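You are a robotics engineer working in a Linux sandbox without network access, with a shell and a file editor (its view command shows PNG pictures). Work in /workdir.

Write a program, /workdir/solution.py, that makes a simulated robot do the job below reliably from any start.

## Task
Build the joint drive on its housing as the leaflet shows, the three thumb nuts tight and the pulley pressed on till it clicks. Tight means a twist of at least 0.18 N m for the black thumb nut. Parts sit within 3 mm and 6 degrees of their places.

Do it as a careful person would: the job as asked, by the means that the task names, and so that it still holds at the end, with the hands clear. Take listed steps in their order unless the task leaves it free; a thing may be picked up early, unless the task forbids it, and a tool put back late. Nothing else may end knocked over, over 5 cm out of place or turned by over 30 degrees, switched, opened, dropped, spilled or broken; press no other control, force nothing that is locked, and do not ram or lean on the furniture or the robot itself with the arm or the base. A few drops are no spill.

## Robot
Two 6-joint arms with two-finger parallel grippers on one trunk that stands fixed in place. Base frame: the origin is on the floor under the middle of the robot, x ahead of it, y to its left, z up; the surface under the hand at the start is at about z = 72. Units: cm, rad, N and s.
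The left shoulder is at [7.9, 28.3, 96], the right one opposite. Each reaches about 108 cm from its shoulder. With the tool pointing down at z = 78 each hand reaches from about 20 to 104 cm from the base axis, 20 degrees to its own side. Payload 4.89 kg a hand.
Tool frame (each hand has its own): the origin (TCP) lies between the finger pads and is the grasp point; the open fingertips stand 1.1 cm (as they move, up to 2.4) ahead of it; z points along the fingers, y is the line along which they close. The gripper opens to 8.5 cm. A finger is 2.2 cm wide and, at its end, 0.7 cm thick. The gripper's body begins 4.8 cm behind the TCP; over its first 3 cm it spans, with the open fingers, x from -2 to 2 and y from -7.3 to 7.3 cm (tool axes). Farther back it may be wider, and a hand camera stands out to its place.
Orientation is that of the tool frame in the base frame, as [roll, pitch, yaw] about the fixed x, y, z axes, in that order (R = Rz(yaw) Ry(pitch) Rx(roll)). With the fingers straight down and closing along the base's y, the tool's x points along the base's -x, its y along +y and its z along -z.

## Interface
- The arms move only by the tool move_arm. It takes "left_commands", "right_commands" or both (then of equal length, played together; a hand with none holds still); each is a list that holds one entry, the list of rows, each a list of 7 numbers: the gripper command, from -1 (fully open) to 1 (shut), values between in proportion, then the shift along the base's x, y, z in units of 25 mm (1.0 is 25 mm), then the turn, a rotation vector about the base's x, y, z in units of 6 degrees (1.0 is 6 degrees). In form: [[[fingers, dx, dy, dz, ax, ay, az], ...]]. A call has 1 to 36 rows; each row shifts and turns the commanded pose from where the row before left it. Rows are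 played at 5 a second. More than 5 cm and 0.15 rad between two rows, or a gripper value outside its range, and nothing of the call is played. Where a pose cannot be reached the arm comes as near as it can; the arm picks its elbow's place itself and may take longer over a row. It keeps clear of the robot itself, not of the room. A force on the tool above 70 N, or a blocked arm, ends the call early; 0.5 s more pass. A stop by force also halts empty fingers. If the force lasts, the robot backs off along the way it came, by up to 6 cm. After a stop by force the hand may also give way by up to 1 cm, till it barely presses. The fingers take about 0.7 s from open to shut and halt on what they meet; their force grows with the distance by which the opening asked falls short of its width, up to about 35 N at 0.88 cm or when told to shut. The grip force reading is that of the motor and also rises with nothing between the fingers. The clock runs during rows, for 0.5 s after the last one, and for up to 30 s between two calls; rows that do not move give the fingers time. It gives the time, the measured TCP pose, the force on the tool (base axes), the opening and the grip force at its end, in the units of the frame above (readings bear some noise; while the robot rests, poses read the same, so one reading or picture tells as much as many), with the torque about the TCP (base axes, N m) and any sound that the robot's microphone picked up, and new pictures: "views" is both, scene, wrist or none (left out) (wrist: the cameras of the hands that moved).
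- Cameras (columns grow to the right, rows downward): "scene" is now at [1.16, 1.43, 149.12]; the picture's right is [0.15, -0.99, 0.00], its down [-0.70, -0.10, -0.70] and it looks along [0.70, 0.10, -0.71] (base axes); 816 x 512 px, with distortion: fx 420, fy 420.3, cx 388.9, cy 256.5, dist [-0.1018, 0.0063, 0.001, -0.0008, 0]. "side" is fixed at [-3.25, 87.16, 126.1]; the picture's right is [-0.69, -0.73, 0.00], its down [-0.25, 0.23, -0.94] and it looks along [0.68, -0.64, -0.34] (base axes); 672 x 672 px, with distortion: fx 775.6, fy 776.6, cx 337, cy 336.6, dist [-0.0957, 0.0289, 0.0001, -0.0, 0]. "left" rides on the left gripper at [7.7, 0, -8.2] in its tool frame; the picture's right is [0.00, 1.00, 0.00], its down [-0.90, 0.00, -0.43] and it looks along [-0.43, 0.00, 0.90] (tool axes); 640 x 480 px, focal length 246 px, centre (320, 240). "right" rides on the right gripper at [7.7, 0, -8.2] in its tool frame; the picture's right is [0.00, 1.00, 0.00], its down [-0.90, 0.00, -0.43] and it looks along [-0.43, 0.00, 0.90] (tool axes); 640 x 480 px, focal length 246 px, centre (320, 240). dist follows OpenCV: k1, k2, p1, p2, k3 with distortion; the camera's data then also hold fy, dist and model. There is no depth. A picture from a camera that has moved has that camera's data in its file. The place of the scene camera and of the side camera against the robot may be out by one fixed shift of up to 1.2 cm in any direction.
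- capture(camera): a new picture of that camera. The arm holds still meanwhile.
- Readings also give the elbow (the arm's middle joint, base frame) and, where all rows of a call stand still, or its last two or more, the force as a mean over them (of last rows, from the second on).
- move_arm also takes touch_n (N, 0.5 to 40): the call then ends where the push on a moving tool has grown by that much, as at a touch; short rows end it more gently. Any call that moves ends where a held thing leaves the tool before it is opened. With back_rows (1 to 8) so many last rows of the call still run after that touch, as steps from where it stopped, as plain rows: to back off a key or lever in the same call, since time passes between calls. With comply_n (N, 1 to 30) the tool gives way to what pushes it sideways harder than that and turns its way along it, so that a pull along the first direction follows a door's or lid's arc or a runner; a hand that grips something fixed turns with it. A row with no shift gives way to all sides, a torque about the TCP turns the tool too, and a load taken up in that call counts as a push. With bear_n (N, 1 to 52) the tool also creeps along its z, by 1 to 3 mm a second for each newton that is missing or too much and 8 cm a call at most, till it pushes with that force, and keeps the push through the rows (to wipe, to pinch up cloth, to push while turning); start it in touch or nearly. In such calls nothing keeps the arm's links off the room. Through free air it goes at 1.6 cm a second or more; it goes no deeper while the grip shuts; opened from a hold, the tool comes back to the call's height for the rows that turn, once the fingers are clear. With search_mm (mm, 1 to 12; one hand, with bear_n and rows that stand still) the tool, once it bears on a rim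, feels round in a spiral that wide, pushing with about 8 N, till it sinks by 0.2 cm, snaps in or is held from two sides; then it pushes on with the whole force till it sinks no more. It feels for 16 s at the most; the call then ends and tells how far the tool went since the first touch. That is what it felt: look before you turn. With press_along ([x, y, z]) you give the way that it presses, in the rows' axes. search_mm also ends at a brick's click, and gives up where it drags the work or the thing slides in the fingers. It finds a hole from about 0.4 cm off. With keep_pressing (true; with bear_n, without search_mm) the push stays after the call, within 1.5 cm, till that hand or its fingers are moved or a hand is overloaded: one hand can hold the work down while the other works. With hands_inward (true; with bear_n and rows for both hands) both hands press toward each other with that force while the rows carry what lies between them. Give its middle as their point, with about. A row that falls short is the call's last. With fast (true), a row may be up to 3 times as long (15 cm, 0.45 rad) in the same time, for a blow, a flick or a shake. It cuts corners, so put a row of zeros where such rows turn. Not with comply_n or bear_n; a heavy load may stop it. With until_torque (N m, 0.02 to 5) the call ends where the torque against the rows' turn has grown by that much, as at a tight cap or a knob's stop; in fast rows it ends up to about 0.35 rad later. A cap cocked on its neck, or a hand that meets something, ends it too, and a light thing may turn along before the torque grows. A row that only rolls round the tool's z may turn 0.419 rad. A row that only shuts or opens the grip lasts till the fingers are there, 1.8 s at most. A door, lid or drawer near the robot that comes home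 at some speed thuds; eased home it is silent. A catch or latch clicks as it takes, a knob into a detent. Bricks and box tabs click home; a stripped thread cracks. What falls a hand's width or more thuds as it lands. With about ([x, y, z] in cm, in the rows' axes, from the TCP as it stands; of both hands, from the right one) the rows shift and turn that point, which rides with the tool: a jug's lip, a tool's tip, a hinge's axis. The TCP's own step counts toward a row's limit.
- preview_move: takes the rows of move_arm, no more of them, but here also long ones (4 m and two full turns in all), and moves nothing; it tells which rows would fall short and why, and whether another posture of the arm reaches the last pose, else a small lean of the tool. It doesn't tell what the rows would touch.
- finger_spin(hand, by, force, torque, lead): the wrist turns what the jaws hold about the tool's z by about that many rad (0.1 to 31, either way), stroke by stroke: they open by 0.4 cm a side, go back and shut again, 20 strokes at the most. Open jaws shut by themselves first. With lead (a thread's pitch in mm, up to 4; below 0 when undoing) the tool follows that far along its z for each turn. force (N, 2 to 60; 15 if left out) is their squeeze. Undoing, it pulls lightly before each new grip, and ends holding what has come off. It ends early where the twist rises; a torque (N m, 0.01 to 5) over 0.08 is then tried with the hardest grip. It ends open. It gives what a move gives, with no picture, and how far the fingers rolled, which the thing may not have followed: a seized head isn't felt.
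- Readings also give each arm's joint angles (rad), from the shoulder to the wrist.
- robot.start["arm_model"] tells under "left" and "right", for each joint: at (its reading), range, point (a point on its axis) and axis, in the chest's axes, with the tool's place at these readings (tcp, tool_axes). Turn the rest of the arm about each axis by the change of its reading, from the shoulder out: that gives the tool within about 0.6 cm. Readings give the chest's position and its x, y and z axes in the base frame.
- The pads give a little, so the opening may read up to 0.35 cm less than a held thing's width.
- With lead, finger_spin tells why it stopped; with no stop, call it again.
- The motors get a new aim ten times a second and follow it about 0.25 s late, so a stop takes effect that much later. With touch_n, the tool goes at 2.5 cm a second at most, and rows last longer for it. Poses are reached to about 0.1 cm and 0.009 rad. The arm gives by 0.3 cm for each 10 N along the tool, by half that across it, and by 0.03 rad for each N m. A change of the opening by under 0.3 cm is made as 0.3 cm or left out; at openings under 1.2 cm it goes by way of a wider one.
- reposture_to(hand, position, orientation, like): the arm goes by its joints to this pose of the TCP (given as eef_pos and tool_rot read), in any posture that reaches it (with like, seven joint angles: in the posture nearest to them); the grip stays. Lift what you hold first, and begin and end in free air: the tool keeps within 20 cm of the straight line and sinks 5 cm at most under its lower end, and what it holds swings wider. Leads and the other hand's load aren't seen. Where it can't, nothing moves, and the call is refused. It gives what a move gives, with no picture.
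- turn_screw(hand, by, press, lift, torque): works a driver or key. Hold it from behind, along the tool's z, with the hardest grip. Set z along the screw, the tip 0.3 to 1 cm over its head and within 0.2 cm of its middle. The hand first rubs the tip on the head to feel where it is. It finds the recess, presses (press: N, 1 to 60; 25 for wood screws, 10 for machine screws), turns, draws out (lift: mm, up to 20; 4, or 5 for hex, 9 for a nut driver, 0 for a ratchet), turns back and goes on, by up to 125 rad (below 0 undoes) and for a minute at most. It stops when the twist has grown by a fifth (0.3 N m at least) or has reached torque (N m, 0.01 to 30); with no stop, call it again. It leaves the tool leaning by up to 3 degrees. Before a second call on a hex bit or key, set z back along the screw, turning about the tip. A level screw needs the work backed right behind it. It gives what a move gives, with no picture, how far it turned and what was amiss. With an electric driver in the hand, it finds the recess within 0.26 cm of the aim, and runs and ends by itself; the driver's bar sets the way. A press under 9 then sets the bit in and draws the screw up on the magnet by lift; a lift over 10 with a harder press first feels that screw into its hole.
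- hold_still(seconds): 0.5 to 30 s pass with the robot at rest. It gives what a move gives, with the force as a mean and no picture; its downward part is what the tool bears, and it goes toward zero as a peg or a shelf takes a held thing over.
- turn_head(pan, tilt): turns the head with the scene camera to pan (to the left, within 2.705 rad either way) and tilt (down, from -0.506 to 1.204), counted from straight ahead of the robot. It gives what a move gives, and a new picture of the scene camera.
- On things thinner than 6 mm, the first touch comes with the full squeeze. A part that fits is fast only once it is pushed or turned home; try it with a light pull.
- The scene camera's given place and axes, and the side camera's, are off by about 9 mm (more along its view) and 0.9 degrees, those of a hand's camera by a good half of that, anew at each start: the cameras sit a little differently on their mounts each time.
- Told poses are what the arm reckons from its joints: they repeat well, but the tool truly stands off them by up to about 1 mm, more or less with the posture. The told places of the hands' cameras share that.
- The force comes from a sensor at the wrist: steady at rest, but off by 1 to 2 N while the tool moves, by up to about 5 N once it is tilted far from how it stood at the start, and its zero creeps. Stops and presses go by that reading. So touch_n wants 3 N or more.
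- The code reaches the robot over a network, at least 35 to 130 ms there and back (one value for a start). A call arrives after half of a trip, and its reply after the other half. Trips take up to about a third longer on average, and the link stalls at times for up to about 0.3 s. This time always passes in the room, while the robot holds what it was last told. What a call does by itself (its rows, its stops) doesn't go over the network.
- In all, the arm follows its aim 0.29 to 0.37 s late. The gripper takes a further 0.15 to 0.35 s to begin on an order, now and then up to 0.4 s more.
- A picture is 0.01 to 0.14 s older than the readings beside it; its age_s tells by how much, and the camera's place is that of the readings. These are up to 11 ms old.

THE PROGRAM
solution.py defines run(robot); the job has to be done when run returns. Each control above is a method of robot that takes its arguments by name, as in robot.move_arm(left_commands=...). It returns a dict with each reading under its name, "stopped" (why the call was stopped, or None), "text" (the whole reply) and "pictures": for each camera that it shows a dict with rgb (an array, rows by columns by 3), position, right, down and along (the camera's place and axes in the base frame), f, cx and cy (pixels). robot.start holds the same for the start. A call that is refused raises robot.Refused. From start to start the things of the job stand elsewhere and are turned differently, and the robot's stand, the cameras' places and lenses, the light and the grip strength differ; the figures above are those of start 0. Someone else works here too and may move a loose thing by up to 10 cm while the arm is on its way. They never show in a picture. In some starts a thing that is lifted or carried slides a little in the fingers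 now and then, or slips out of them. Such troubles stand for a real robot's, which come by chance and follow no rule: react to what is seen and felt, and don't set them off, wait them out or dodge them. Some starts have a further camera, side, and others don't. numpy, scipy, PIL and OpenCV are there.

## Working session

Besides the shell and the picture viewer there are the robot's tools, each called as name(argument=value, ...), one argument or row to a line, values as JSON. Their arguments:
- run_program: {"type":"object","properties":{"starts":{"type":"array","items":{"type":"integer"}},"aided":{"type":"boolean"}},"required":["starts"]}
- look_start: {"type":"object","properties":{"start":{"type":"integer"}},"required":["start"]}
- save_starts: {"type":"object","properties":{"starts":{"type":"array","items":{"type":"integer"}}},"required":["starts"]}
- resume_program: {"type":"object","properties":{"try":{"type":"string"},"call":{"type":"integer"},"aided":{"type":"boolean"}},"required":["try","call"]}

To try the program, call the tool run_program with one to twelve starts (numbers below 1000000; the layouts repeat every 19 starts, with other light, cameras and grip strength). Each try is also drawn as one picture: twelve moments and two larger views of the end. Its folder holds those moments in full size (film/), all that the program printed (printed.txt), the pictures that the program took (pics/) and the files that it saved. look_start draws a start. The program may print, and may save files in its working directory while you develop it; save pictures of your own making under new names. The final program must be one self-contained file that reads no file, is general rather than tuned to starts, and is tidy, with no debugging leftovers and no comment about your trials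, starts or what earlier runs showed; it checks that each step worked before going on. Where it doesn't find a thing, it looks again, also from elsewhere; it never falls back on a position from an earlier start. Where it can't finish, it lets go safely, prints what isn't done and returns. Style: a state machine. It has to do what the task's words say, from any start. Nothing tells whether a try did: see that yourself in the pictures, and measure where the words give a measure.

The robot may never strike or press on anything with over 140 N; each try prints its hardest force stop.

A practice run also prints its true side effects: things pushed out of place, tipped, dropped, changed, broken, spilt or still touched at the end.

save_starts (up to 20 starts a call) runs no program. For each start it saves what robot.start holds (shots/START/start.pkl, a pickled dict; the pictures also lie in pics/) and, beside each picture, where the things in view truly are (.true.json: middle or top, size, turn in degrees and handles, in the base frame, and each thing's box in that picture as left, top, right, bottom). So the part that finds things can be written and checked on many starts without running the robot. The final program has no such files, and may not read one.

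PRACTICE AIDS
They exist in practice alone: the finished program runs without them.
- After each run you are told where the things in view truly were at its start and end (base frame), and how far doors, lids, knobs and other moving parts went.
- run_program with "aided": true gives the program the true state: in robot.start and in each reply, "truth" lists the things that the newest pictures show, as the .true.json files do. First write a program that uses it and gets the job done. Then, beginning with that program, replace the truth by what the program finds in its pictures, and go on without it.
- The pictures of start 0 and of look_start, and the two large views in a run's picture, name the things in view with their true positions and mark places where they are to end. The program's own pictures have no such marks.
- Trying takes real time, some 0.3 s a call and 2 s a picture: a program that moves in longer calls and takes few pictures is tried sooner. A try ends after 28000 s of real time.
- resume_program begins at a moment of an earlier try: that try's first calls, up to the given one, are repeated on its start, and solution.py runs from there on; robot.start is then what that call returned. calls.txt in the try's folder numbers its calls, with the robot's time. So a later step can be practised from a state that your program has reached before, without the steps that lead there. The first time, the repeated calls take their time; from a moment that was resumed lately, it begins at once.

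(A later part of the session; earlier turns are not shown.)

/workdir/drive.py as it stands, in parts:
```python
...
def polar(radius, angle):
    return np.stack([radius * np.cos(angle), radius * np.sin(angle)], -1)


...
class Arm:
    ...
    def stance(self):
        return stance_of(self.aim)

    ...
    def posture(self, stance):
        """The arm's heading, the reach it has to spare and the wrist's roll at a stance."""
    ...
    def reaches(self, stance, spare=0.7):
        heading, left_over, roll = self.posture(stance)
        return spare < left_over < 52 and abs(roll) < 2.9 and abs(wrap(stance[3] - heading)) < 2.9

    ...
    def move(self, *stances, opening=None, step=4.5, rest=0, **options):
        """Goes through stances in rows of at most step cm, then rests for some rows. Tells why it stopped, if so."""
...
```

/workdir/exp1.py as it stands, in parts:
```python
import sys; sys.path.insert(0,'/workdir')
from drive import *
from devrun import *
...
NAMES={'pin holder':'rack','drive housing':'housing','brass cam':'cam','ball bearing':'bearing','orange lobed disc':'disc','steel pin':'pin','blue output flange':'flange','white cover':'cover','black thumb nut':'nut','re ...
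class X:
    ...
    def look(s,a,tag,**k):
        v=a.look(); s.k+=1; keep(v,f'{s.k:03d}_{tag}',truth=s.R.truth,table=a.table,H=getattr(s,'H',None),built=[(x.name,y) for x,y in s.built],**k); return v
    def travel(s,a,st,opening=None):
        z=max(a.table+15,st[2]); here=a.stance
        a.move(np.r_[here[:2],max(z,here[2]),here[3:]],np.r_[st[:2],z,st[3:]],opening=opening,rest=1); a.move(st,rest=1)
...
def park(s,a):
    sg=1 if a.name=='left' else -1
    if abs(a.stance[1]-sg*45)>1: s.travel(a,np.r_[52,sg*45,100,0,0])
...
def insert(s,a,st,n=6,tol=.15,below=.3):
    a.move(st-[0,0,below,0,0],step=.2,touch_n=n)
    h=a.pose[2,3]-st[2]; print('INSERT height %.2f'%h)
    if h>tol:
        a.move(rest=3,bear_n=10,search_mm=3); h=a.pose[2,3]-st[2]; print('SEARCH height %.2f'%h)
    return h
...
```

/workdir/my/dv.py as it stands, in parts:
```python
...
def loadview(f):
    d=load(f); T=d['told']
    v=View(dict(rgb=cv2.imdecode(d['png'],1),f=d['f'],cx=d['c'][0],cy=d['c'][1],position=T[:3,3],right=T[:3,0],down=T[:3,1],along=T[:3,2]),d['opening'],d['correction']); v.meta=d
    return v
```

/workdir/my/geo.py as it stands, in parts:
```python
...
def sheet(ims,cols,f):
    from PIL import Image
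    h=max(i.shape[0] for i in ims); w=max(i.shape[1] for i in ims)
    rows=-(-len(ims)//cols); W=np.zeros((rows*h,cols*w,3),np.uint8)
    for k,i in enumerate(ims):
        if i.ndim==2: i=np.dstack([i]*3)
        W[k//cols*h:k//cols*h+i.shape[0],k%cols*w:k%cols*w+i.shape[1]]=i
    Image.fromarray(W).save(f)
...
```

View /workdir/my/a.png

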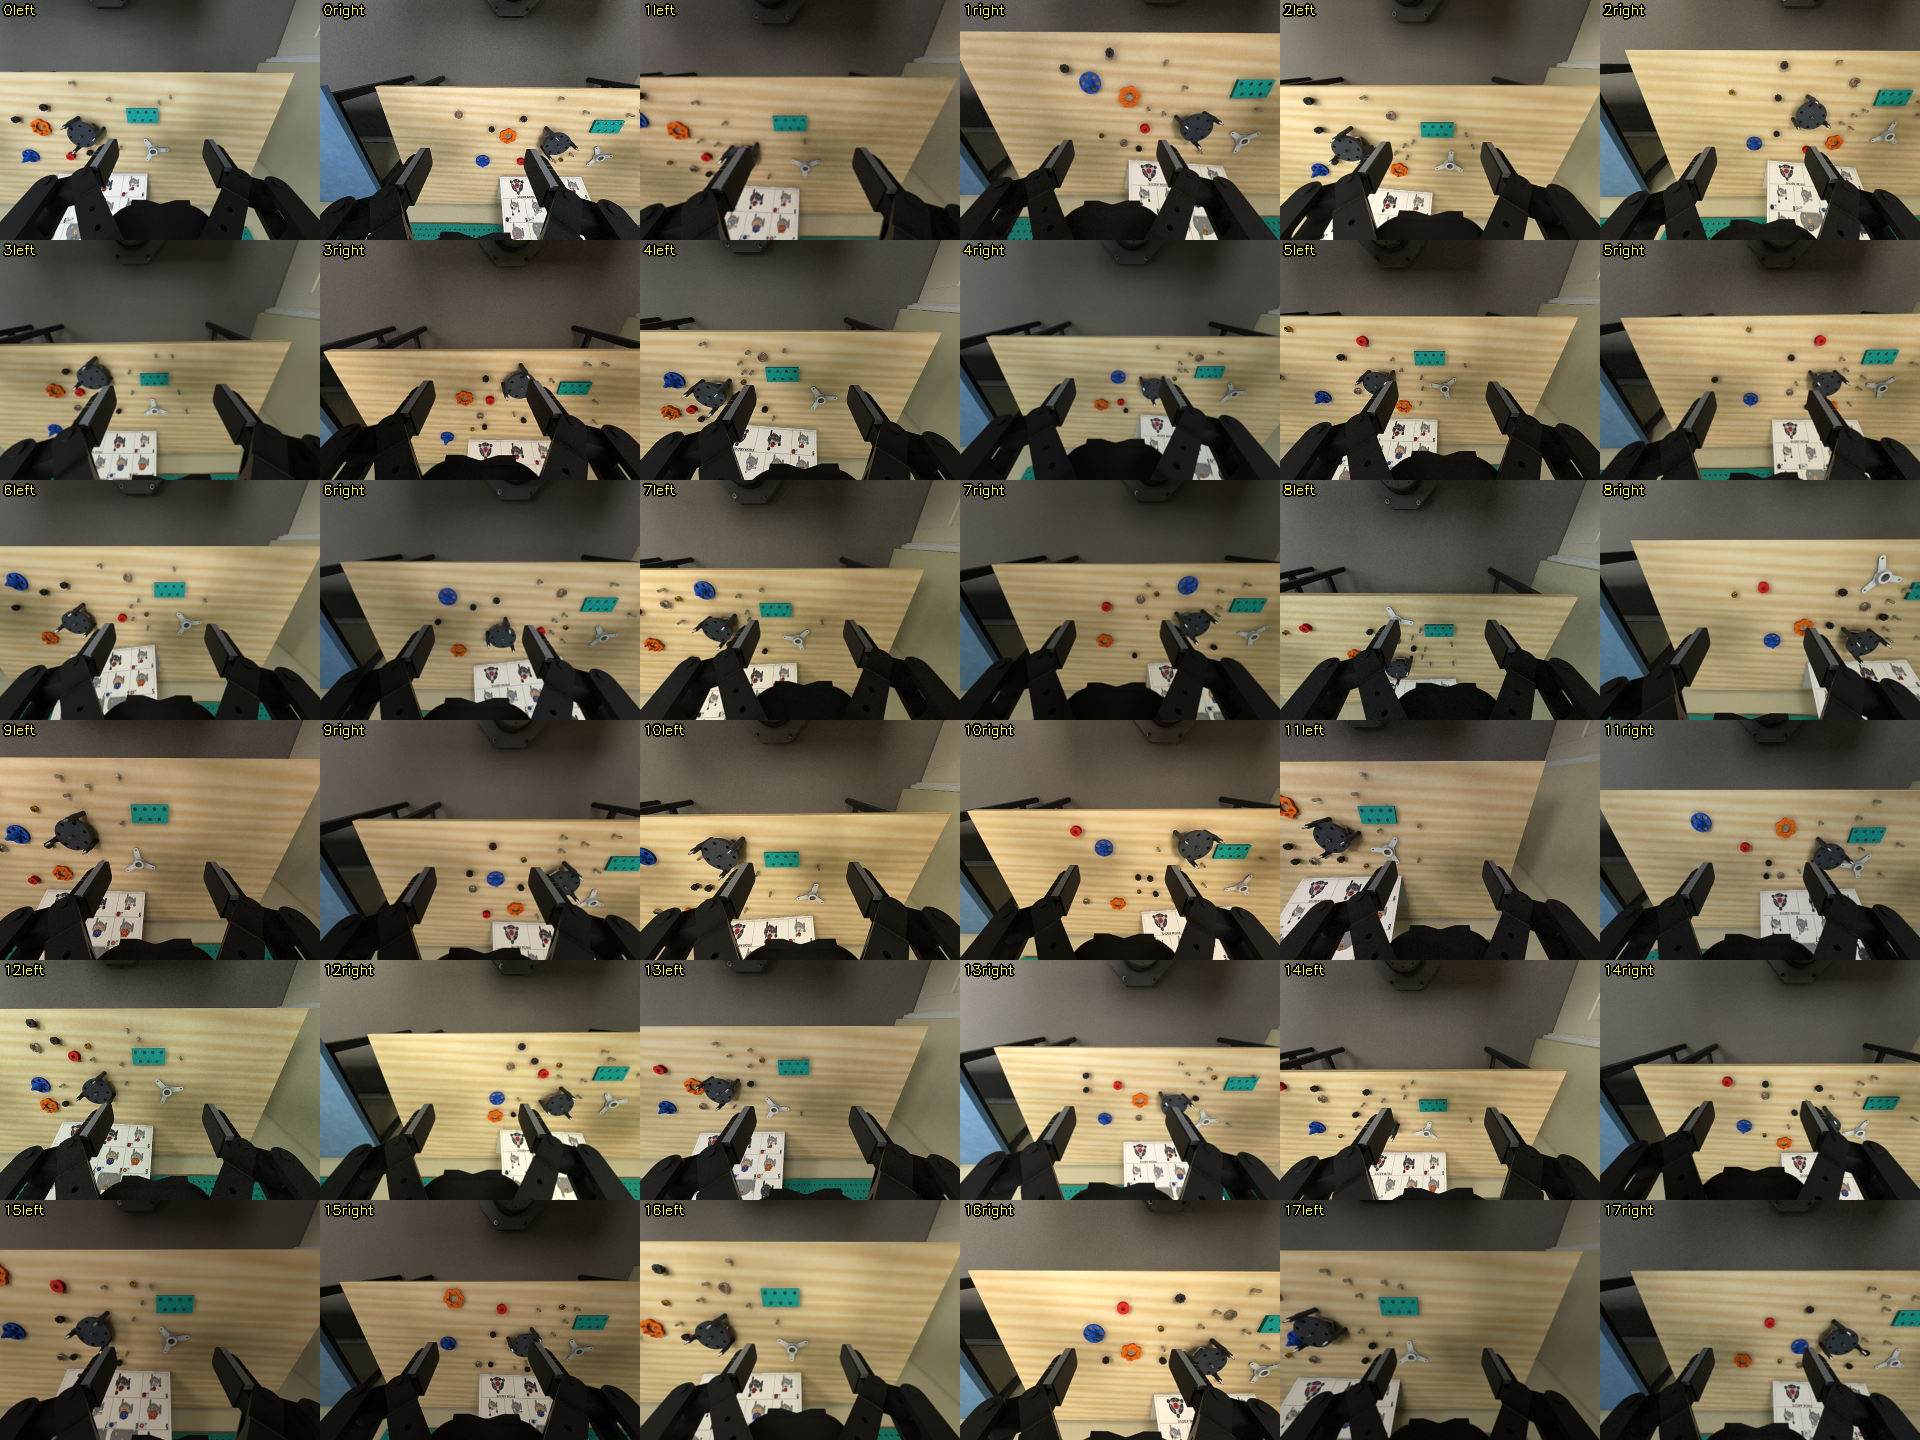

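```bash
cd /workdir; cp drive.py drive_old.py; sed -i 's/^from drive import/from drive_old import/' exp1.py; cat > solution.py <<'E'
import sys; sys.path.insert(0,'/workdir')
from exp1 import *
def run(robot):
    s=X(robot); s.R.verbose=False; T=[]
    def add():
        for t in s.R.truth or []:
            if not any(u['name']==t['name'] and np.linalg.norm(np.array(u['centre'])-t['centre'])<.3 for u in T): T.append(t)
    for h,sg in (('left',1),('right',-1)):
        a=s.arms[h]
        for x,y in ((66,33),(66,11),(86,11),(86,33)):
            a.move([x,sg*y,98,0,0],rest=1); s.look(a,'survey_'+h); add()
        a.move([52,sg*45,100,0,0])
    c=np.array([t for t in T if t['name']=='drive housing'][0]['centre'][:2])
    for h,sg in (('left',1),('right',-1)):
        a=s.arms[h]; d=np.linalg.norm(c-a.base[:2]); cc=a.base[:2]+(c-a.base[:2])*min(1,89/d); hd=a.posture([*cc,86,0,0])[0]
        for yaw,lean,back in [(0,0,1),(1.3,0,1),(-1.3,0,1),(0,.7,2)]:
            yaw+=hd; st=np.r_[cc-polar(back,yaw),86,yaw,lean]
            s.travel(a,st); s.look(a,'calib_'+h)
        a.move(np.r_[a.stance[:2],90,hd,0])
        seen={}
        for t in T:
            k=NAMES.get(t['name']); p=np.array(t['centre'][:2])
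            if k in (None,'housing','rack') or (p[1]>0)!=(sg>0) or seen.get(k,0)>=1+(k=='pin'): continue
            for dy in (0,1.2,-1.2):
                yaw=a.posture([*p,86,0,0])[0]+dy; q=p+polar(7.7,yaw)
                st=np.r_[q,85 if np.linalg.norm(q-c)<14 else 79,yaw,0]
                if a.reaches(st) and q[0]<86: break
            else: continue
            seen[k]=seen.get(k,0)+1
            s.travel(a,st); s.look(a,f'top_{k}_{h}',guess=p)
        s.park(a)
    pickle.dump(T,open('things.pkl','wb')); print('done',s.R.last['t'])
E
```

```text
(no output)
```

run_program(
  starts=[19,20,23,25,27,30,34,36],
  aided=true,
)

```text
start 19: the program ran to its end; ended at 96 s after 63 calls; force stops 0; side effects: none; picture: runs/019_start19/film.png
truly, at the start (base frame, cm): drive housing middle [80.3, 8.4, 76.6], turned 123.0 degrees; brass cam middle [93.2, 16.6, 72.5], turned 74.0 degrees; ball bearing middle [70.6, -30.3, 72.5], turned -66.0 degrees; orange lobed disc middle [80.4, -9.9, 73.1], turned 87.0 degrees; steel pin middle [97.7, 10.6, 73.2], turned 93.0 degrees; steel pin middle [68.6, 18.7, 73.2], turned 86.0 degrees; steel pin middle [63.3, 7.7, 73.2], turned -54.0 degrees; steel pin middle [69.6, 36.2, 73.2], turned 62.0 degrees; steel pin middle [67.8, 40.1, 73.2], turned -109.0 degrees; steel pin middle [89.6, 20.0, 73.2], turned 152.0 degrees; steel pin middle [93.5, 13.3, 73.2], turned 73.0 degrees; blue output flange middle [94.7, -20.3, 74.1], turned 49.0 degrees; white cover middle [92.3, 33.0, 72.9], turned -118.0 degrees; black thumb nut middle [92.0, 6.8, 73.0], turned -7.0 degrees; black thumb nut middle [76.6, -17.1, 73.0], turned 0.0 degrees; black thumb nut middle [71.8, -4.7, 73.0], turned -33.0 degrees
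truly, at the end (base frame, cm): drive housing middle [80.3, 8.4, 76.6], turned 123.0 degrees; brass cam middle [93.2, 16.6, 72.5], turned 74.0 degrees; ball bearing middle [70.6, -30.3, 72.5], turned -66.0 degrees; orange lobed disc middle [80.4, -9.9, 73.1], turned 87.0 degrees; steel pin middle [97.7, 10.6, 73.2], turned 93.0 degrees; steel pin middle [68.6, 18.7, 73.2], turned 86.0 degrees; steel pin middle [63.3, 7.7, 73.2], turned -54.0 degrees; steel pin middle [69.6, 36.2, 73.2], turned 62.0 degrees; steel pin middle [67.8, 40.1, 73.2], turned -109.0 degrees; steel pin middle [89.6, 20.0, 73.2], turned 152.0 degrees; steel pin middle [93.5, 13.3, 73.2], turned 73.0 degrees; blue output flange middle [94.7, -20.3, 74.1], turned 49.0 degrees; white cover middle [92.3, 33.0, 72.9], turned -118.0 degrees; black thumb nut middle [92.0, 6.8, 73.0], turned -7.0 degrees; black thumb nut middle [76.6, -17.1, 73.0], turned 0.0 degrees; black thumb nut middle [71.8, -4.7, 73.0], turned -33.0 degrees
done 95.5

start 20: the program ran to its end; ended at 100 s after 69 calls; force stops 0; side effects: none; picture: runs/019_start20/film.png
truly, at the start (base frame, cm): drive housing middle [76.9, -1.6, 76.6], turned 38.0 degrees; brass cam middle [83.3, -34.8, 72.5], turned -82.0 degrees; ball bearing middle [86.8, -26.1, 72.5], turned -133.0 degrees; orange lobed disc middle [68.1, -24.7, 73.1], turned -106.0 degrees; steel pin middle [57.3, -14.4, 73.2], turned 21.0 degrees; steel pin middle [90.4, 5.1, 73.2], turned 107.0 degrees; steel pin middle [88.7, -7.8, 73.2], turned 138.0 degrees; steel pin middle [73.5, -12.4, 73.2], turned -82.0 degrees; steel pin middle [64.6, -7.1, 73.2], turned 102.0 degrees; steel pin middle [72.2, 20.2, 73.2], turned 92.0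 degrees; steel pin middle [71.9, -17.9, 73.2], turned -143.0 degrees; blue output flange middle [63.6, -37.2, 74.1], turned 178.0 degrees; white cover middle [84.5, 21.8, 72.9], turned 29.0 degrees; black thumb nut middle [55.2, -30.7, 73.0], turned -104.0 degrees; black thumb nut middle [59.3, -44.1, 73.0], turned 80.0 degrees; black thumb nut middle [88.9, -20.1, 73.0], turned -12.0 degrees
truly, at the end (base frame, cm): drive housing middle [76.9, -1.6, 76.6], turned 38.0 degrees; brass cam middle [83.3, -34.8, 72.5], turned -82.0 degrees; ball bearing middle [86.8, -26.1, 72.5], turned -133.0 degrees; orange lobed disc middle [68.1, -24.7, 73.1], turned -106.0 degrees; steel pin middle [57.3, -14.4, 73.2], turned 21.0 degrees; steel pin middle [90.4, 5.1, 73.2], turned 107.0 degrees; steel pin middle [88.7, -7.8, 73.2], turned 138.0 degrees; steel pin middle [73.5, -12.4, 73.2], turned -82.0 degrees; steel pin middle [64.6, -7.1, 73.2], turned 102.0 degrees; steel pin middle [72.2, 20.2, 73.2], turned 92.0 degrees; steel pin middle [71.9, -17.9, 73.2], turned -143.0 degrees; blue output flange middle [63.6, -37.2, 74.1], turned 178.0 degrees; white cover middle [76.7, 16.1, 72.9], turned 30.0 degrees; black thumb nut middle [55.2, -30.7, 73.0], turned -104.0 degrees; black thumb nut middle [59.3, -44.1, 73.0], turned 80.0 degrees; black thumb nut middle [88.9, -20.1, 73.0], turned -12.0 degrees
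done 99.6

start 23: the program ran to its end; ended at 97 s after 66 calls; force stops 0; side effects: none; picture: runs/019_start23/film.png
truly, at the start (base frame, cm): drive housing middle [81.7, 5.5, 76.6], turned -88.0 degrees; brass cam middle [78.5, 15.5, 72.5], turned -52.0 degrees; ball bearing middle [68.5, 23.8, 72.5], turned -5.0 degrees; orange lobed disc middle [94.0, -17.9, 73.1], turned 141.0 degrees; steel pin middle [70.3, 16.1, 73.2], turned 164.0 degrees; steel pin middle [73.9, 16.6, 73.2], turned 64.0 degrees; steel pin middle [96.8, 25.0, 73.2], turned 118.0 degrees; steel pin middle [63.7, 5.9, 73.2], turned -4.0 degrees; steel pin middle [74.1, 19.4, 73.2], turned -71.0 degrees; steel pin middle [65.8, 31.0, 73.2], turned -33.0 degrees; steel pin middle [66.5, 19.3, 73.2], turned 93.0 degrees; blue output flange middle [77.9, -9.5, 74.1], turned 20.0 degrees; white cover middle [86.3, 45.8, 72.9], turned 2.0 degrees; black thumb nut middle [84.0, 17.9, 73.0], turned -79.0 degrees; black thumb nut middle [97.1, -5.7, 73.0], turned -7.0 degrees; black thumb nut middle [91.5, 21.9, 73.0], turned -146.0 degrees
truly, at the end (base frame, cm): drive housing middle [81.7, 5.5, 76.6], turned -88.0 degrees; brass cam middle [78.5, 15.5, 72.5], turned -52.0 degrees; ball bearing middle [68.5, 23.8, 72.5], turned -5.0 degrees; orange lobed disc middle [94.0, -17.9, 73.1], turned 141.0 degrees; steel pin middle [70.3, 16.1, 73.2], turned 164.0 degrees; steel pin middle [73.9, 16.6, 73.2], turned 64.0 degrees; steel pin middle [96.8, 25.0, 73.2], turned 118.0 degrees; steel pin middle [63.7, 5.9, 73.2], turned -4.0 degrees; steel pin middle [74.1, 19.4, 73.2], turned -71.0 degrees; steel pin middle [65.8, 31.0, 73.2], turned -33.0 degrees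; steel pin middle [66.5, 19.3, 73.2], turned 93.0 degrees; blue output flange middle [77.9, -9.5, 74.1], turned 20.0 degrees; white cover middle [86.3, 45.8, 72.9], turned 2.0 degrees; black thumb nut middle [89.7, 12.2, 73.0], turned -79.0 degrees; black thumb nut middle [97.1, -5.7, 73.0], turned -7.0 degrees; black thumb nut middle [91.5, 21.9, 73.0], turned -146.0 degrees
done 97.2

start 25: the program ran to its end; ended at 102 s after 69 calls; force stops 0; side effects: none; picture: runs/019_start25/film.png
truly, at the start (base frame, cm): drive housing middle [82.6, -15.3, 76.6], turned -45.0 degrees; brass cam middle [80.9, 10.8, 72.5], turned -95.0 degrees; ball bearing middle [65.5, 4.8, 72.5], turned 22.0 degrees; orange lobed disc middle [94.0, -34.1, 73.1], turned -117.0 degrees; steel pin middle [87.3, 11.2, 73.2], turned 61.0 degrees; steel pin middle [76.8, 5.0, 73.2], turned -121.0 degrees; steel pin middle [74.2, 33.9, 73.2], turned 138.0 degrees; steel pin middle [82.7, 5.2, 73.2], turned 147.0 degrees; steel pin middle [61.9, 21.4, 73.2], turned -146.0 degrees; steel pin middle [61.0, -4.2, 73.2], turned -16.0 degrees; steel pin middle [74.3, 8.1, 73.2], turned 72.0 degrees; blue output flange middle [67.2, -36.2, 74.1], turned 174.0 degrees; white cover middle [84.3, 26.7, 72.9], turned 127.0 degrees; black thumb nut middle [70.9, -27.0, 73.0], turned 92.0 degrees; black thumb nut middle [68.2, -18.5, 73.0], turned -4.0 degrees; black thumb nut middle [77.6, -40.9, 73.0], turned -114.0 degrees
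truly, at the end (base frame, cm): drive housing middle [82.6, -15.3, 76.6], turned -45.0 degrees; brass cam middle [80.9, 10.8, 72.5], turned -95.0 degrees; ball bearing middle [65.5, 4.8, 72.5], turned 22.0 degrees; orange lobed disc middle [94.0, -34.1, 73.1], turned -117.0 degrees; steel pin middle [87.3, 11.2, 73.2], turned 61.0 degrees; steel pin middle [76.8, 5.0, 73.2], turned -121.0 degrees; steel pin middle [74.2, 33.9, 73.2], turned 138.0 degrees; steel pin middle [82.7, 5.2, 73.2], turned 147.0 degrees; steel pin middle [61.9, 21.4, 73.2], turned -146.0 degrees; steel pin middle [61.0, -4.2, 73.2], turned -16.0 degrees; steel pin middle [74.3, 8.1, 73.2], turned 72.0 degrees; blue output flange middle [67.2, -36.2, 74.1], turned 174.0 degrees; white cover middle [84.3, 26.7, 72.9], turned 127.0 degrees; black thumb nut middle [70.9, -27.0, 73.0], turned 92.0 degrees; black thumb nut middle [68.2, -18.5, 73.0], turned -4.0 degrees; black thumb nut middle [77.6, -40.9, 73.0], turned -114.0 degrees
done 102.3

start 27: the program ran to its end; ended at 106 s after 69 calls; force stops 0; side effects: none; picture: runs/019_start27/film.png
truly, at the start (base frame, cm): drive housing middle [94.1, 7.2, 76.6], turned -94.0 degrees; brass cam middle [76.4, -37.1, 72.5], turned 65.0 degrees; ball bearing middle [80.8, 7.2, 72.5], turned 51.0 degrees; orange lobed disc middle [89.6, -12.5, 73.1], turned -88.0 degrees; steel pin middle [81.8, 30.4, 73.2], turned -76.0 degrees; steel pin middle [94.0, 31.7, 73.2], turned 46.0 degrees; steel pin middle [78.3, 14.0, 73.2], turned 42.0 degrees; steel pin middle [84.8, 19.0, 73.2], turned -19.0 degrees; steel pin middle [94.9, 21.0, 73.2], turned -78.0 degrees; steel pin middle [74.5, 17.5, 73.2], turned 149.0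 degrees; steel pin middle [89.7, 17.4, 73.2], turned 37.0 degrees; blue output flange middle [96.2, -24.0, 74.1], turned -42.0 degrees; white cover middle [69.1, 8.0, 72.9], turned 111.0 degrees; black thumb nut middle [75.2, -2.5, 73.0], turned 80.0 degrees; black thumb nut middle [84.3, 14.1, 73.0], turned 148.0 degrees; black thumb nut middle [88.1, -3.5, 73.0], turned 96.0 degrees
truly, at the end (base frame, cm): drive housing middle [94.1, 7.2, 76.6], turned -94.0 degrees; brass cam middle [76.4, -37.1, 72.5], turned 65.0 degrees; ball bearing middle [80.8, 7.2, 72.5], turned 51.0 degrees; orange lobed disc middle [89.6, -12.5, 73.1], turned -88.0 degrees; steel pin middle [81.8, 30.4, 73.2], turned -76.0 degrees; steel pin middle [94.0, 31.7, 73.2], turned 46.0 degrees; steel pin middle [78.3, 14.0, 73.2], turned 42.0 degrees; steel pin middle [84.8, 19.0, 73.2], turned -19.0 degrees; steel pin middle [94.9, 21.0, 73.2], turned -78.0 degrees; steel pin middle [74.5, 17.5, 73.2], turned 149.0 degrees; steel pin middle [89.7, 17.4, 73.2], turned 37.0 degrees; blue output flange middle [96.2, -24.0, 74.1], turned -42.0 degrees; white cover middle [69.1, 8.0, 72.9], turned 111.0 degrees; black thumb nut middle [75.2, -2.5, 73.0], turned 80.0 degrees; black thumb nut middle [84.3, 14.1, 73.0], turned 148.0 degrees; black thumb nut middle [88.1, -3.5, 73.0], turned 96.0 degrees
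done 106.3

start 30: the program ran to its end; ended at 105 s after 69 calls; force stops 0; side effects: none; picture: runs/019_start30/film.png
truly, at the start (base frame, cm): drive housing middle [71.5, 16.8, 76.6], turned 0.0 degrees; brass cam middle [85.8, 20.8, 72.5], turned -74.0 degrees; ball bearing middle [83.6, 0.9, 72.5], turned -115.0 degrees; orange lobed disc middle [62.4, 1.0, 73.1], turned 38.0 degrees; steel pin middle [70.3, 29.7, 73.2], turned 136.0 degrees; steel pin middle [58.6, 24.7, 73.2], turned 20.0 degrees; steel pin middle [68.7, 43.2, 73.2], turned 1.0 degrees; steel pin middle [82.6, 42.0, 73.2], turned 97.0 degrees; steel pin middle [53.5, 28.7, 73.2], turned -118.0 degrees; steel pin middle [60.3, 12.6, 73.2], turned -86.0 degrees; steel pin middle [80.7, 8.0, 73.2], turned 96.0 degrees; blue output flange middle [60.4, -27.8, 74.1], turned 169.0 degrees; white cover middle [80.0, 31.6, 72.9], turned -65.0 degrees; black thumb nut middle [82.0, 12.6, 73.0], turned -120.0 degrees; black thumb nut middle [83.0, -5.3, 73.0], turned -171.0 degrees; black thumb nut middle [76.4, -4.5, 73.0], turned -16.0 degrees
truly, at the end (base frame, cm): drive housing middle [71.5, 16.8, 76.6], turned 0.0 degrees; brass cam middle [85.8, 20.8, 72.5], turned -74.0 degrees; ball bearing middle [83.6, 0.9, 72.5], turned -115.0 degrees; orange lobed disc middle [62.4, 1.0, 73.1], turned 38.0 degrees; steel pin middle [70.3, 29.7, 73.2], turned 136.0 degrees; steel pin middle [58.6, 24.7, 73.2], turned 20.0 degrees; steel pin middle [68.7, 43.2, 73.2], turned 1.0 degrees; steel pin middle [82.6, 42.0, 73.2], turned 97.0 degrees; steel pin middle [53.5, 28.7, 73.2], turned -118.0 degrees; steel pin middle [60.3, 12.6, 73.2], turned -86.0 degrees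; steel pin middle [80.7, 8.0, 73.2], turned 96.0 degrees; blue output flange middle [60.4, -27.8, 74.1], turned 169.0 degrees; white cover middle [80.0, 31.6, 72.9], turned -65.0 degrees; black thumb nut middle [82.0, 12.6, 73.0], turned -120.0 degrees; black thumb nut middle [83.0, -5.3, 73.0], turned -171.0 degrees; black thumb nut middle [76.4, -4.5, 73.0], turned -16.0 degrees
done 105.1

start 34: the program ran to its end; ended at 101 s after 72 calls; force stops 0; side effects: none; picture: runs/019_start34/film.png
truly, at the start (base frame, cm): drive housing middle [73.6, -4.7, 76.6], turned -65.0 degrees; brass cam middle [58.9, 7.5, 72.5], turned -49.0 degrees; ball bearing middle [86.8, -22.8, 72.5], turned -177.0 degrees; orange lobed disc middle [55.8, -31.5, 73.1], turned -178.0 degrees; steel pin middle [84.7, -1.5, 73.2], turned -172.0 degrees; steel pin middle [84.5, 3.0, 73.2], turned 60.0 degrees; steel pin middle [64.4, 10.0, 73.2], turned -3.0 degrees; steel pin middle [70.0, 6.8, 73.2], turned -177.0 degrees; steel pin middle [59.4, 12.7, 73.2], turned 174.0 degrees; steel pin middle [88.3, -6.2, 73.2], turned 25.0 degrees; steel pin middle [59.8, -1.0, 73.2], turned -78.0 degrees; blue output flange middle [75.2, -35.6, 74.1], turned -25.0 degrees; white cover middle [79.7, 19.0, 72.9], turned -110.0 degrees; black thumb nut middle [88.8, -0.5, 73.0], turned 165.0 degrees; black thumb nut middle [70.1, -17.1, 73.0], turned -125.0 degrees; black thumb nut middle [85.9, -17.4, 73.0], turned 73.0 degrees
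truly, at the end (base frame, cm): drive housing middle [73.6, -4.7, 76.6], turned -65.0 degrees; brass cam middle [58.9, 7.5, 72.5], turned -49.0 degrees; ball bearing middle [86.8, -22.8, 72.5], turned -177.0 degrees; orange lobed disc middle [55.8, -31.5, 73.1], turned -178.0 degrees; steel pin middle [84.7, -1.5, 73.2], turned -172.0 degrees; steel pin middle [84.5, 3.0, 73.2], turned 60.0 degrees; steel pin middle [64.4, 10.0, 73.2], turned -3.0 degrees; steel pin middle [70.0, 6.8, 73.2], turned -177.0 degrees; steel pin middle [59.4, 12.7, 73.2], turned 174.0 degrees; steel pin middle [88.3, -6.2, 73.2], turned 25.0 degrees; steel pin middle [59.8, -1.0, 73.2], turned -78.0 degrees; blue output flange middle [75.2, -35.6, 74.1], turned -25.0 degrees; white cover middle [79.7, 19.0, 72.9], turned -110.0 degrees; black thumb nut middle [88.8, -0.5, 73.0], turned 165.0 degrees; black thumb nut middle [70.1, -17.1, 73.0], turned -125.0 degrees; black thumb nut middle [85.9, -17.4, 73.0], turned 73.0 degrees
done 100.6

start 36: the program ran to its end; ended at 88 s after 60 calls; force stops 0; side effects: none; picture: runs/019_start36/film.png
truly, at the start (base frame, cm): drive housing middle [77.1, 5.8, 76.6], turned -15.0 degrees; brass cam middle [89.5, -13.9, 72.5], turned 92.0 degrees; ball bearing middle [91.7, -5.5, 72.5], turned 179.0 degrees; orange lobed disc middle [89.2, -29.0, 73.1], turned 178.0 degrees; steel pin middle [62.8, 26.9, 73.2], turned 3.0 degrees; steel pin middle [66.6, 19.0, 73.2], turned 12.0 degrees; steel pin middle [62.4, 16.9, 73.2], turned -37.0 degrees; steel pin middle [79.7, 25.2, 73.2], turned 117.0 degrees; steel pin middle [78.5, 16.4, 73.2], turned -86.0 degrees; steel pin middle [63.9, 31.2, 73.2], turned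 -131.0 degrees; steel pin middle [59.9, 11.6, 73.2], turned -107.0 degrees; blue output flange middle [82.2, -6.7, 74.1], turned 4.0 degrees; white cover middle [88.2, 31.9, 72.9], turned 94.0 degrees; black thumb nut middle [84.5, 18.8, 73.0], turned -55.0 degrees; black thumb nut middle [91.4, 14.6, 73.0], turned 166.0 degrees; black thumb nut middle [66.7, -5.9, 73.0], turned 79.0 degrees
truly, at the end (base frame, cm): drive housing middle [77.1, 5.8, 76.6], turned -15.0 degrees; brass cam middle [89.5, -13.9, 72.5], turned 92.0 degrees; ball bearing middle [91.7, -5.5, 72.5], turned 179.0 degrees; orange lobed disc middle [89.2, -29.0, 73.1], turned 178.0 degrees; steel pin middle [62.8, 26.9, 73.2], turned 3.0 degrees; steel pin middle [66.6, 19.0, 73.2], turned 12.0 degrees; steel pin middle [62.4, 16.9, 73.2], turned -37.0 degrees; steel pin middle [79.7, 25.2, 73.2], turned 117.0 degrees; steel pin middle [78.5, 16.4, 73.2], turned -86.0 degrees; steel pin middle [63.9, 31.2, 73.2], turned -131.0 degrees; steel pin middle [59.9, 11.6, 73.2], turned -107.0 degrees; blue output flange middle [82.2, -6.7, 74.1], turned 4.0 degrees; white cover middle [88.2, 31.9, 72.9], turned 94.0 degrees; black thumb nut middle [84.5, 18.8, 73.0], turned -55.0 degrees; black thumb nut middle [91.4, 14.6, 73.0], turned 166.0 degrees; black thumb nut middle [66.7, -5.9, 73.0], turned 79.0 degrees
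done 87.6
```

```bash
cd /workdir; ls runs | tail -8; ls runs/019_start19
```

```text
019_start19
019_start20
019_start23
019_start25
019_start27
019_start30
019_start34
019_start36
001_survey_left.vw
002_survey_left.vw
003_survey_left.vw
004_survey_left.vw
005_survey_right.vw
006_survey_right.vw
007_survey_right.vw
008_survey_right.vw
009_calib_left.vw
010_calib_left.vw
011_calib_left.vw
012_calib_left.vw
013_top_pin_left.vw
014_top_pin_left.vw
015_calib_right.vw
016_calib_right.vw
017_calib_right.vw
018_calib_right.vw
019_top_bearing_right.vw
020_top_disc_right.vw
021_top_nut_right.vw
calls.txt
film
film.png
pics
printed.txt
solution.py
things.pkl
```

```bash
cd /workdir; cat > my/c2.py <<'E'
import sys; sys.path.insert(0,'my')
from dv import *
import glob
def woodcol(rgb):
    p=rgb[::4,::4].reshape(-1,3).astype(float); s=p.sum(1)+1
    w=((p[:,0]-p[:,2])/s>.09)&((p[:,0]-p[:,2])/s<.3)&(s>300)
    return np.median(p[w],0)
ims=[]
for f in sys.argv[1:]:
    v=loadview(glob.glob('runs/'+f+'*')[0]); q=cv2.GaussianBlur(v.rgb,(0,0),.8)/woodcol(v.rgb).astype(np.float32)
    L=q.mean(2); A=q[...,0]-q[...,1]; B=q[...,2]-(q[...,0]+q[...,1])/2
    a=A/(L+.15); b=B/(L+.15)
    g=lambda x,k:np.clip(128+k*x,0,255).astype(np.uint8)
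    ims+=[v.rgb.astype(np.uint8)[:400],g(b,400)[:400],g(a,800)[:400]]
sheet(ims,3,'my/a.png')
E
python3 my/c2.py 019_start23/002 019_start34/002 019_start36/001 019_start27/003
```

```text
(no output)
```

View /workdir/my/a.png

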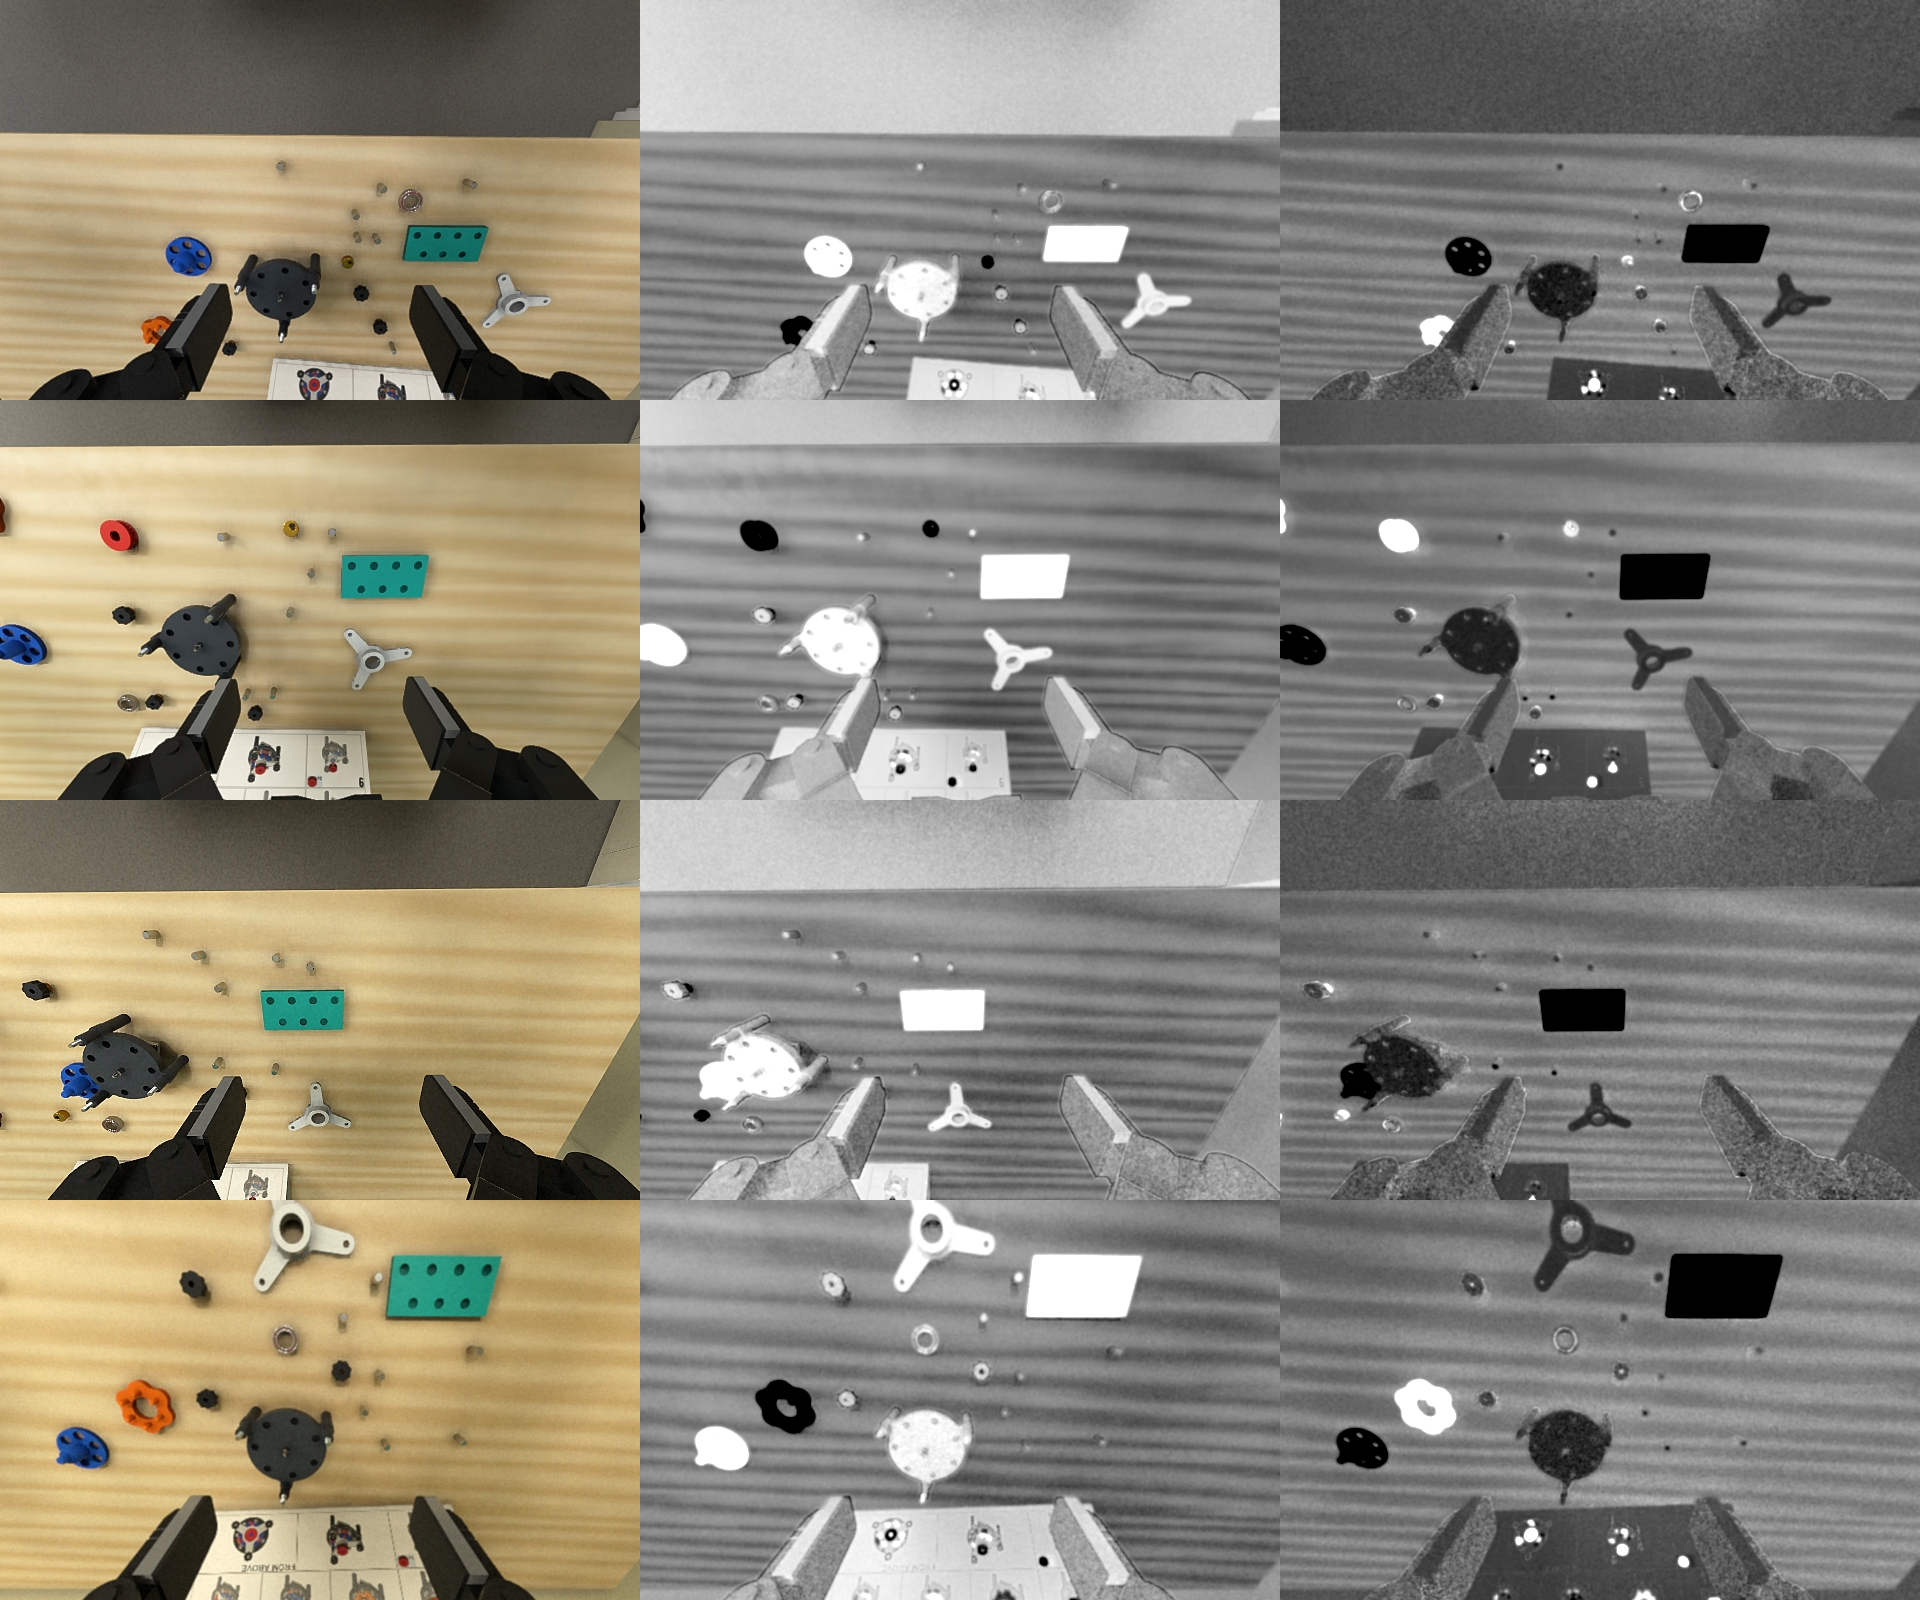

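```bash
cd /workdir; cat > my/c3.py <<'E'
import sys; sys.path.insert(0,'my')
from dv import *
import glob
def woodcol(rgb):
    p=rgb[::4,::4].reshape(-1,3).astype(float); s=p.sum(1)+1
    w=((p[:,0]-p[:,2])/s>.09)&((p[:,0]-p[:,2])/s<.3)&(s>300)
    return np.median(p[w],0)
ims=[]
for f in sys.argv[1:]:
    v=loadview(glob.glob('runs/'+f+'*')[0]); q=cv2.GaussianBlur(v.rgb,(0,0),.8)/woodcol(v.rgb).astype(np.float32)
    L=q.mean(2); A=q[...,0]-q[...,1]; B=q[...,2]-(q[...,0]+q[...,1])/2
    a=A/(L+.15); b=B/(L+.15)
    wood=((abs(a)<.09)&(b>-.25)&(b<.14)&(L>.4)).astype(np.float32)
    pc=v.focal/(v.eye[2]-72)
    lg=np.log(q+.1)
    s=cv2.GaussianBlur(lg,(0,0),.2*pc)
    out=[]
    for big in (.7,1.5):
        bg=cv2.GaussianBlur(lg*wood[...,None],(0,0),big*pc)/(cv2.GaussianBlur(wood,(0,0),big*pc)[...,None]+1e-3)
        r=s-bg; core=cv2.erode(wood,np.ones((9,9)))>0
        R=r[core]
        for _ in range(3):
            W=np.linalg.inv(np.linalg.cholesky(np.cov(R.T))); m=np.linalg.norm(R@W.T,axis=1); R=R[m<3.5]
        m=np.linalg.norm(r@W.T,axis=2)
        out.append(np.clip(m*16,0,255).astype(np.uint8)[:400])
    ims+=[v.rgb.astype(np.uint8)[:400]]+out
sheet(ims,3,'my/a.png')
E
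python3 my/c3.py 019_start23/002 019_start34/002 019_start36/001 019_start27/003
```

```text
(no output)
```

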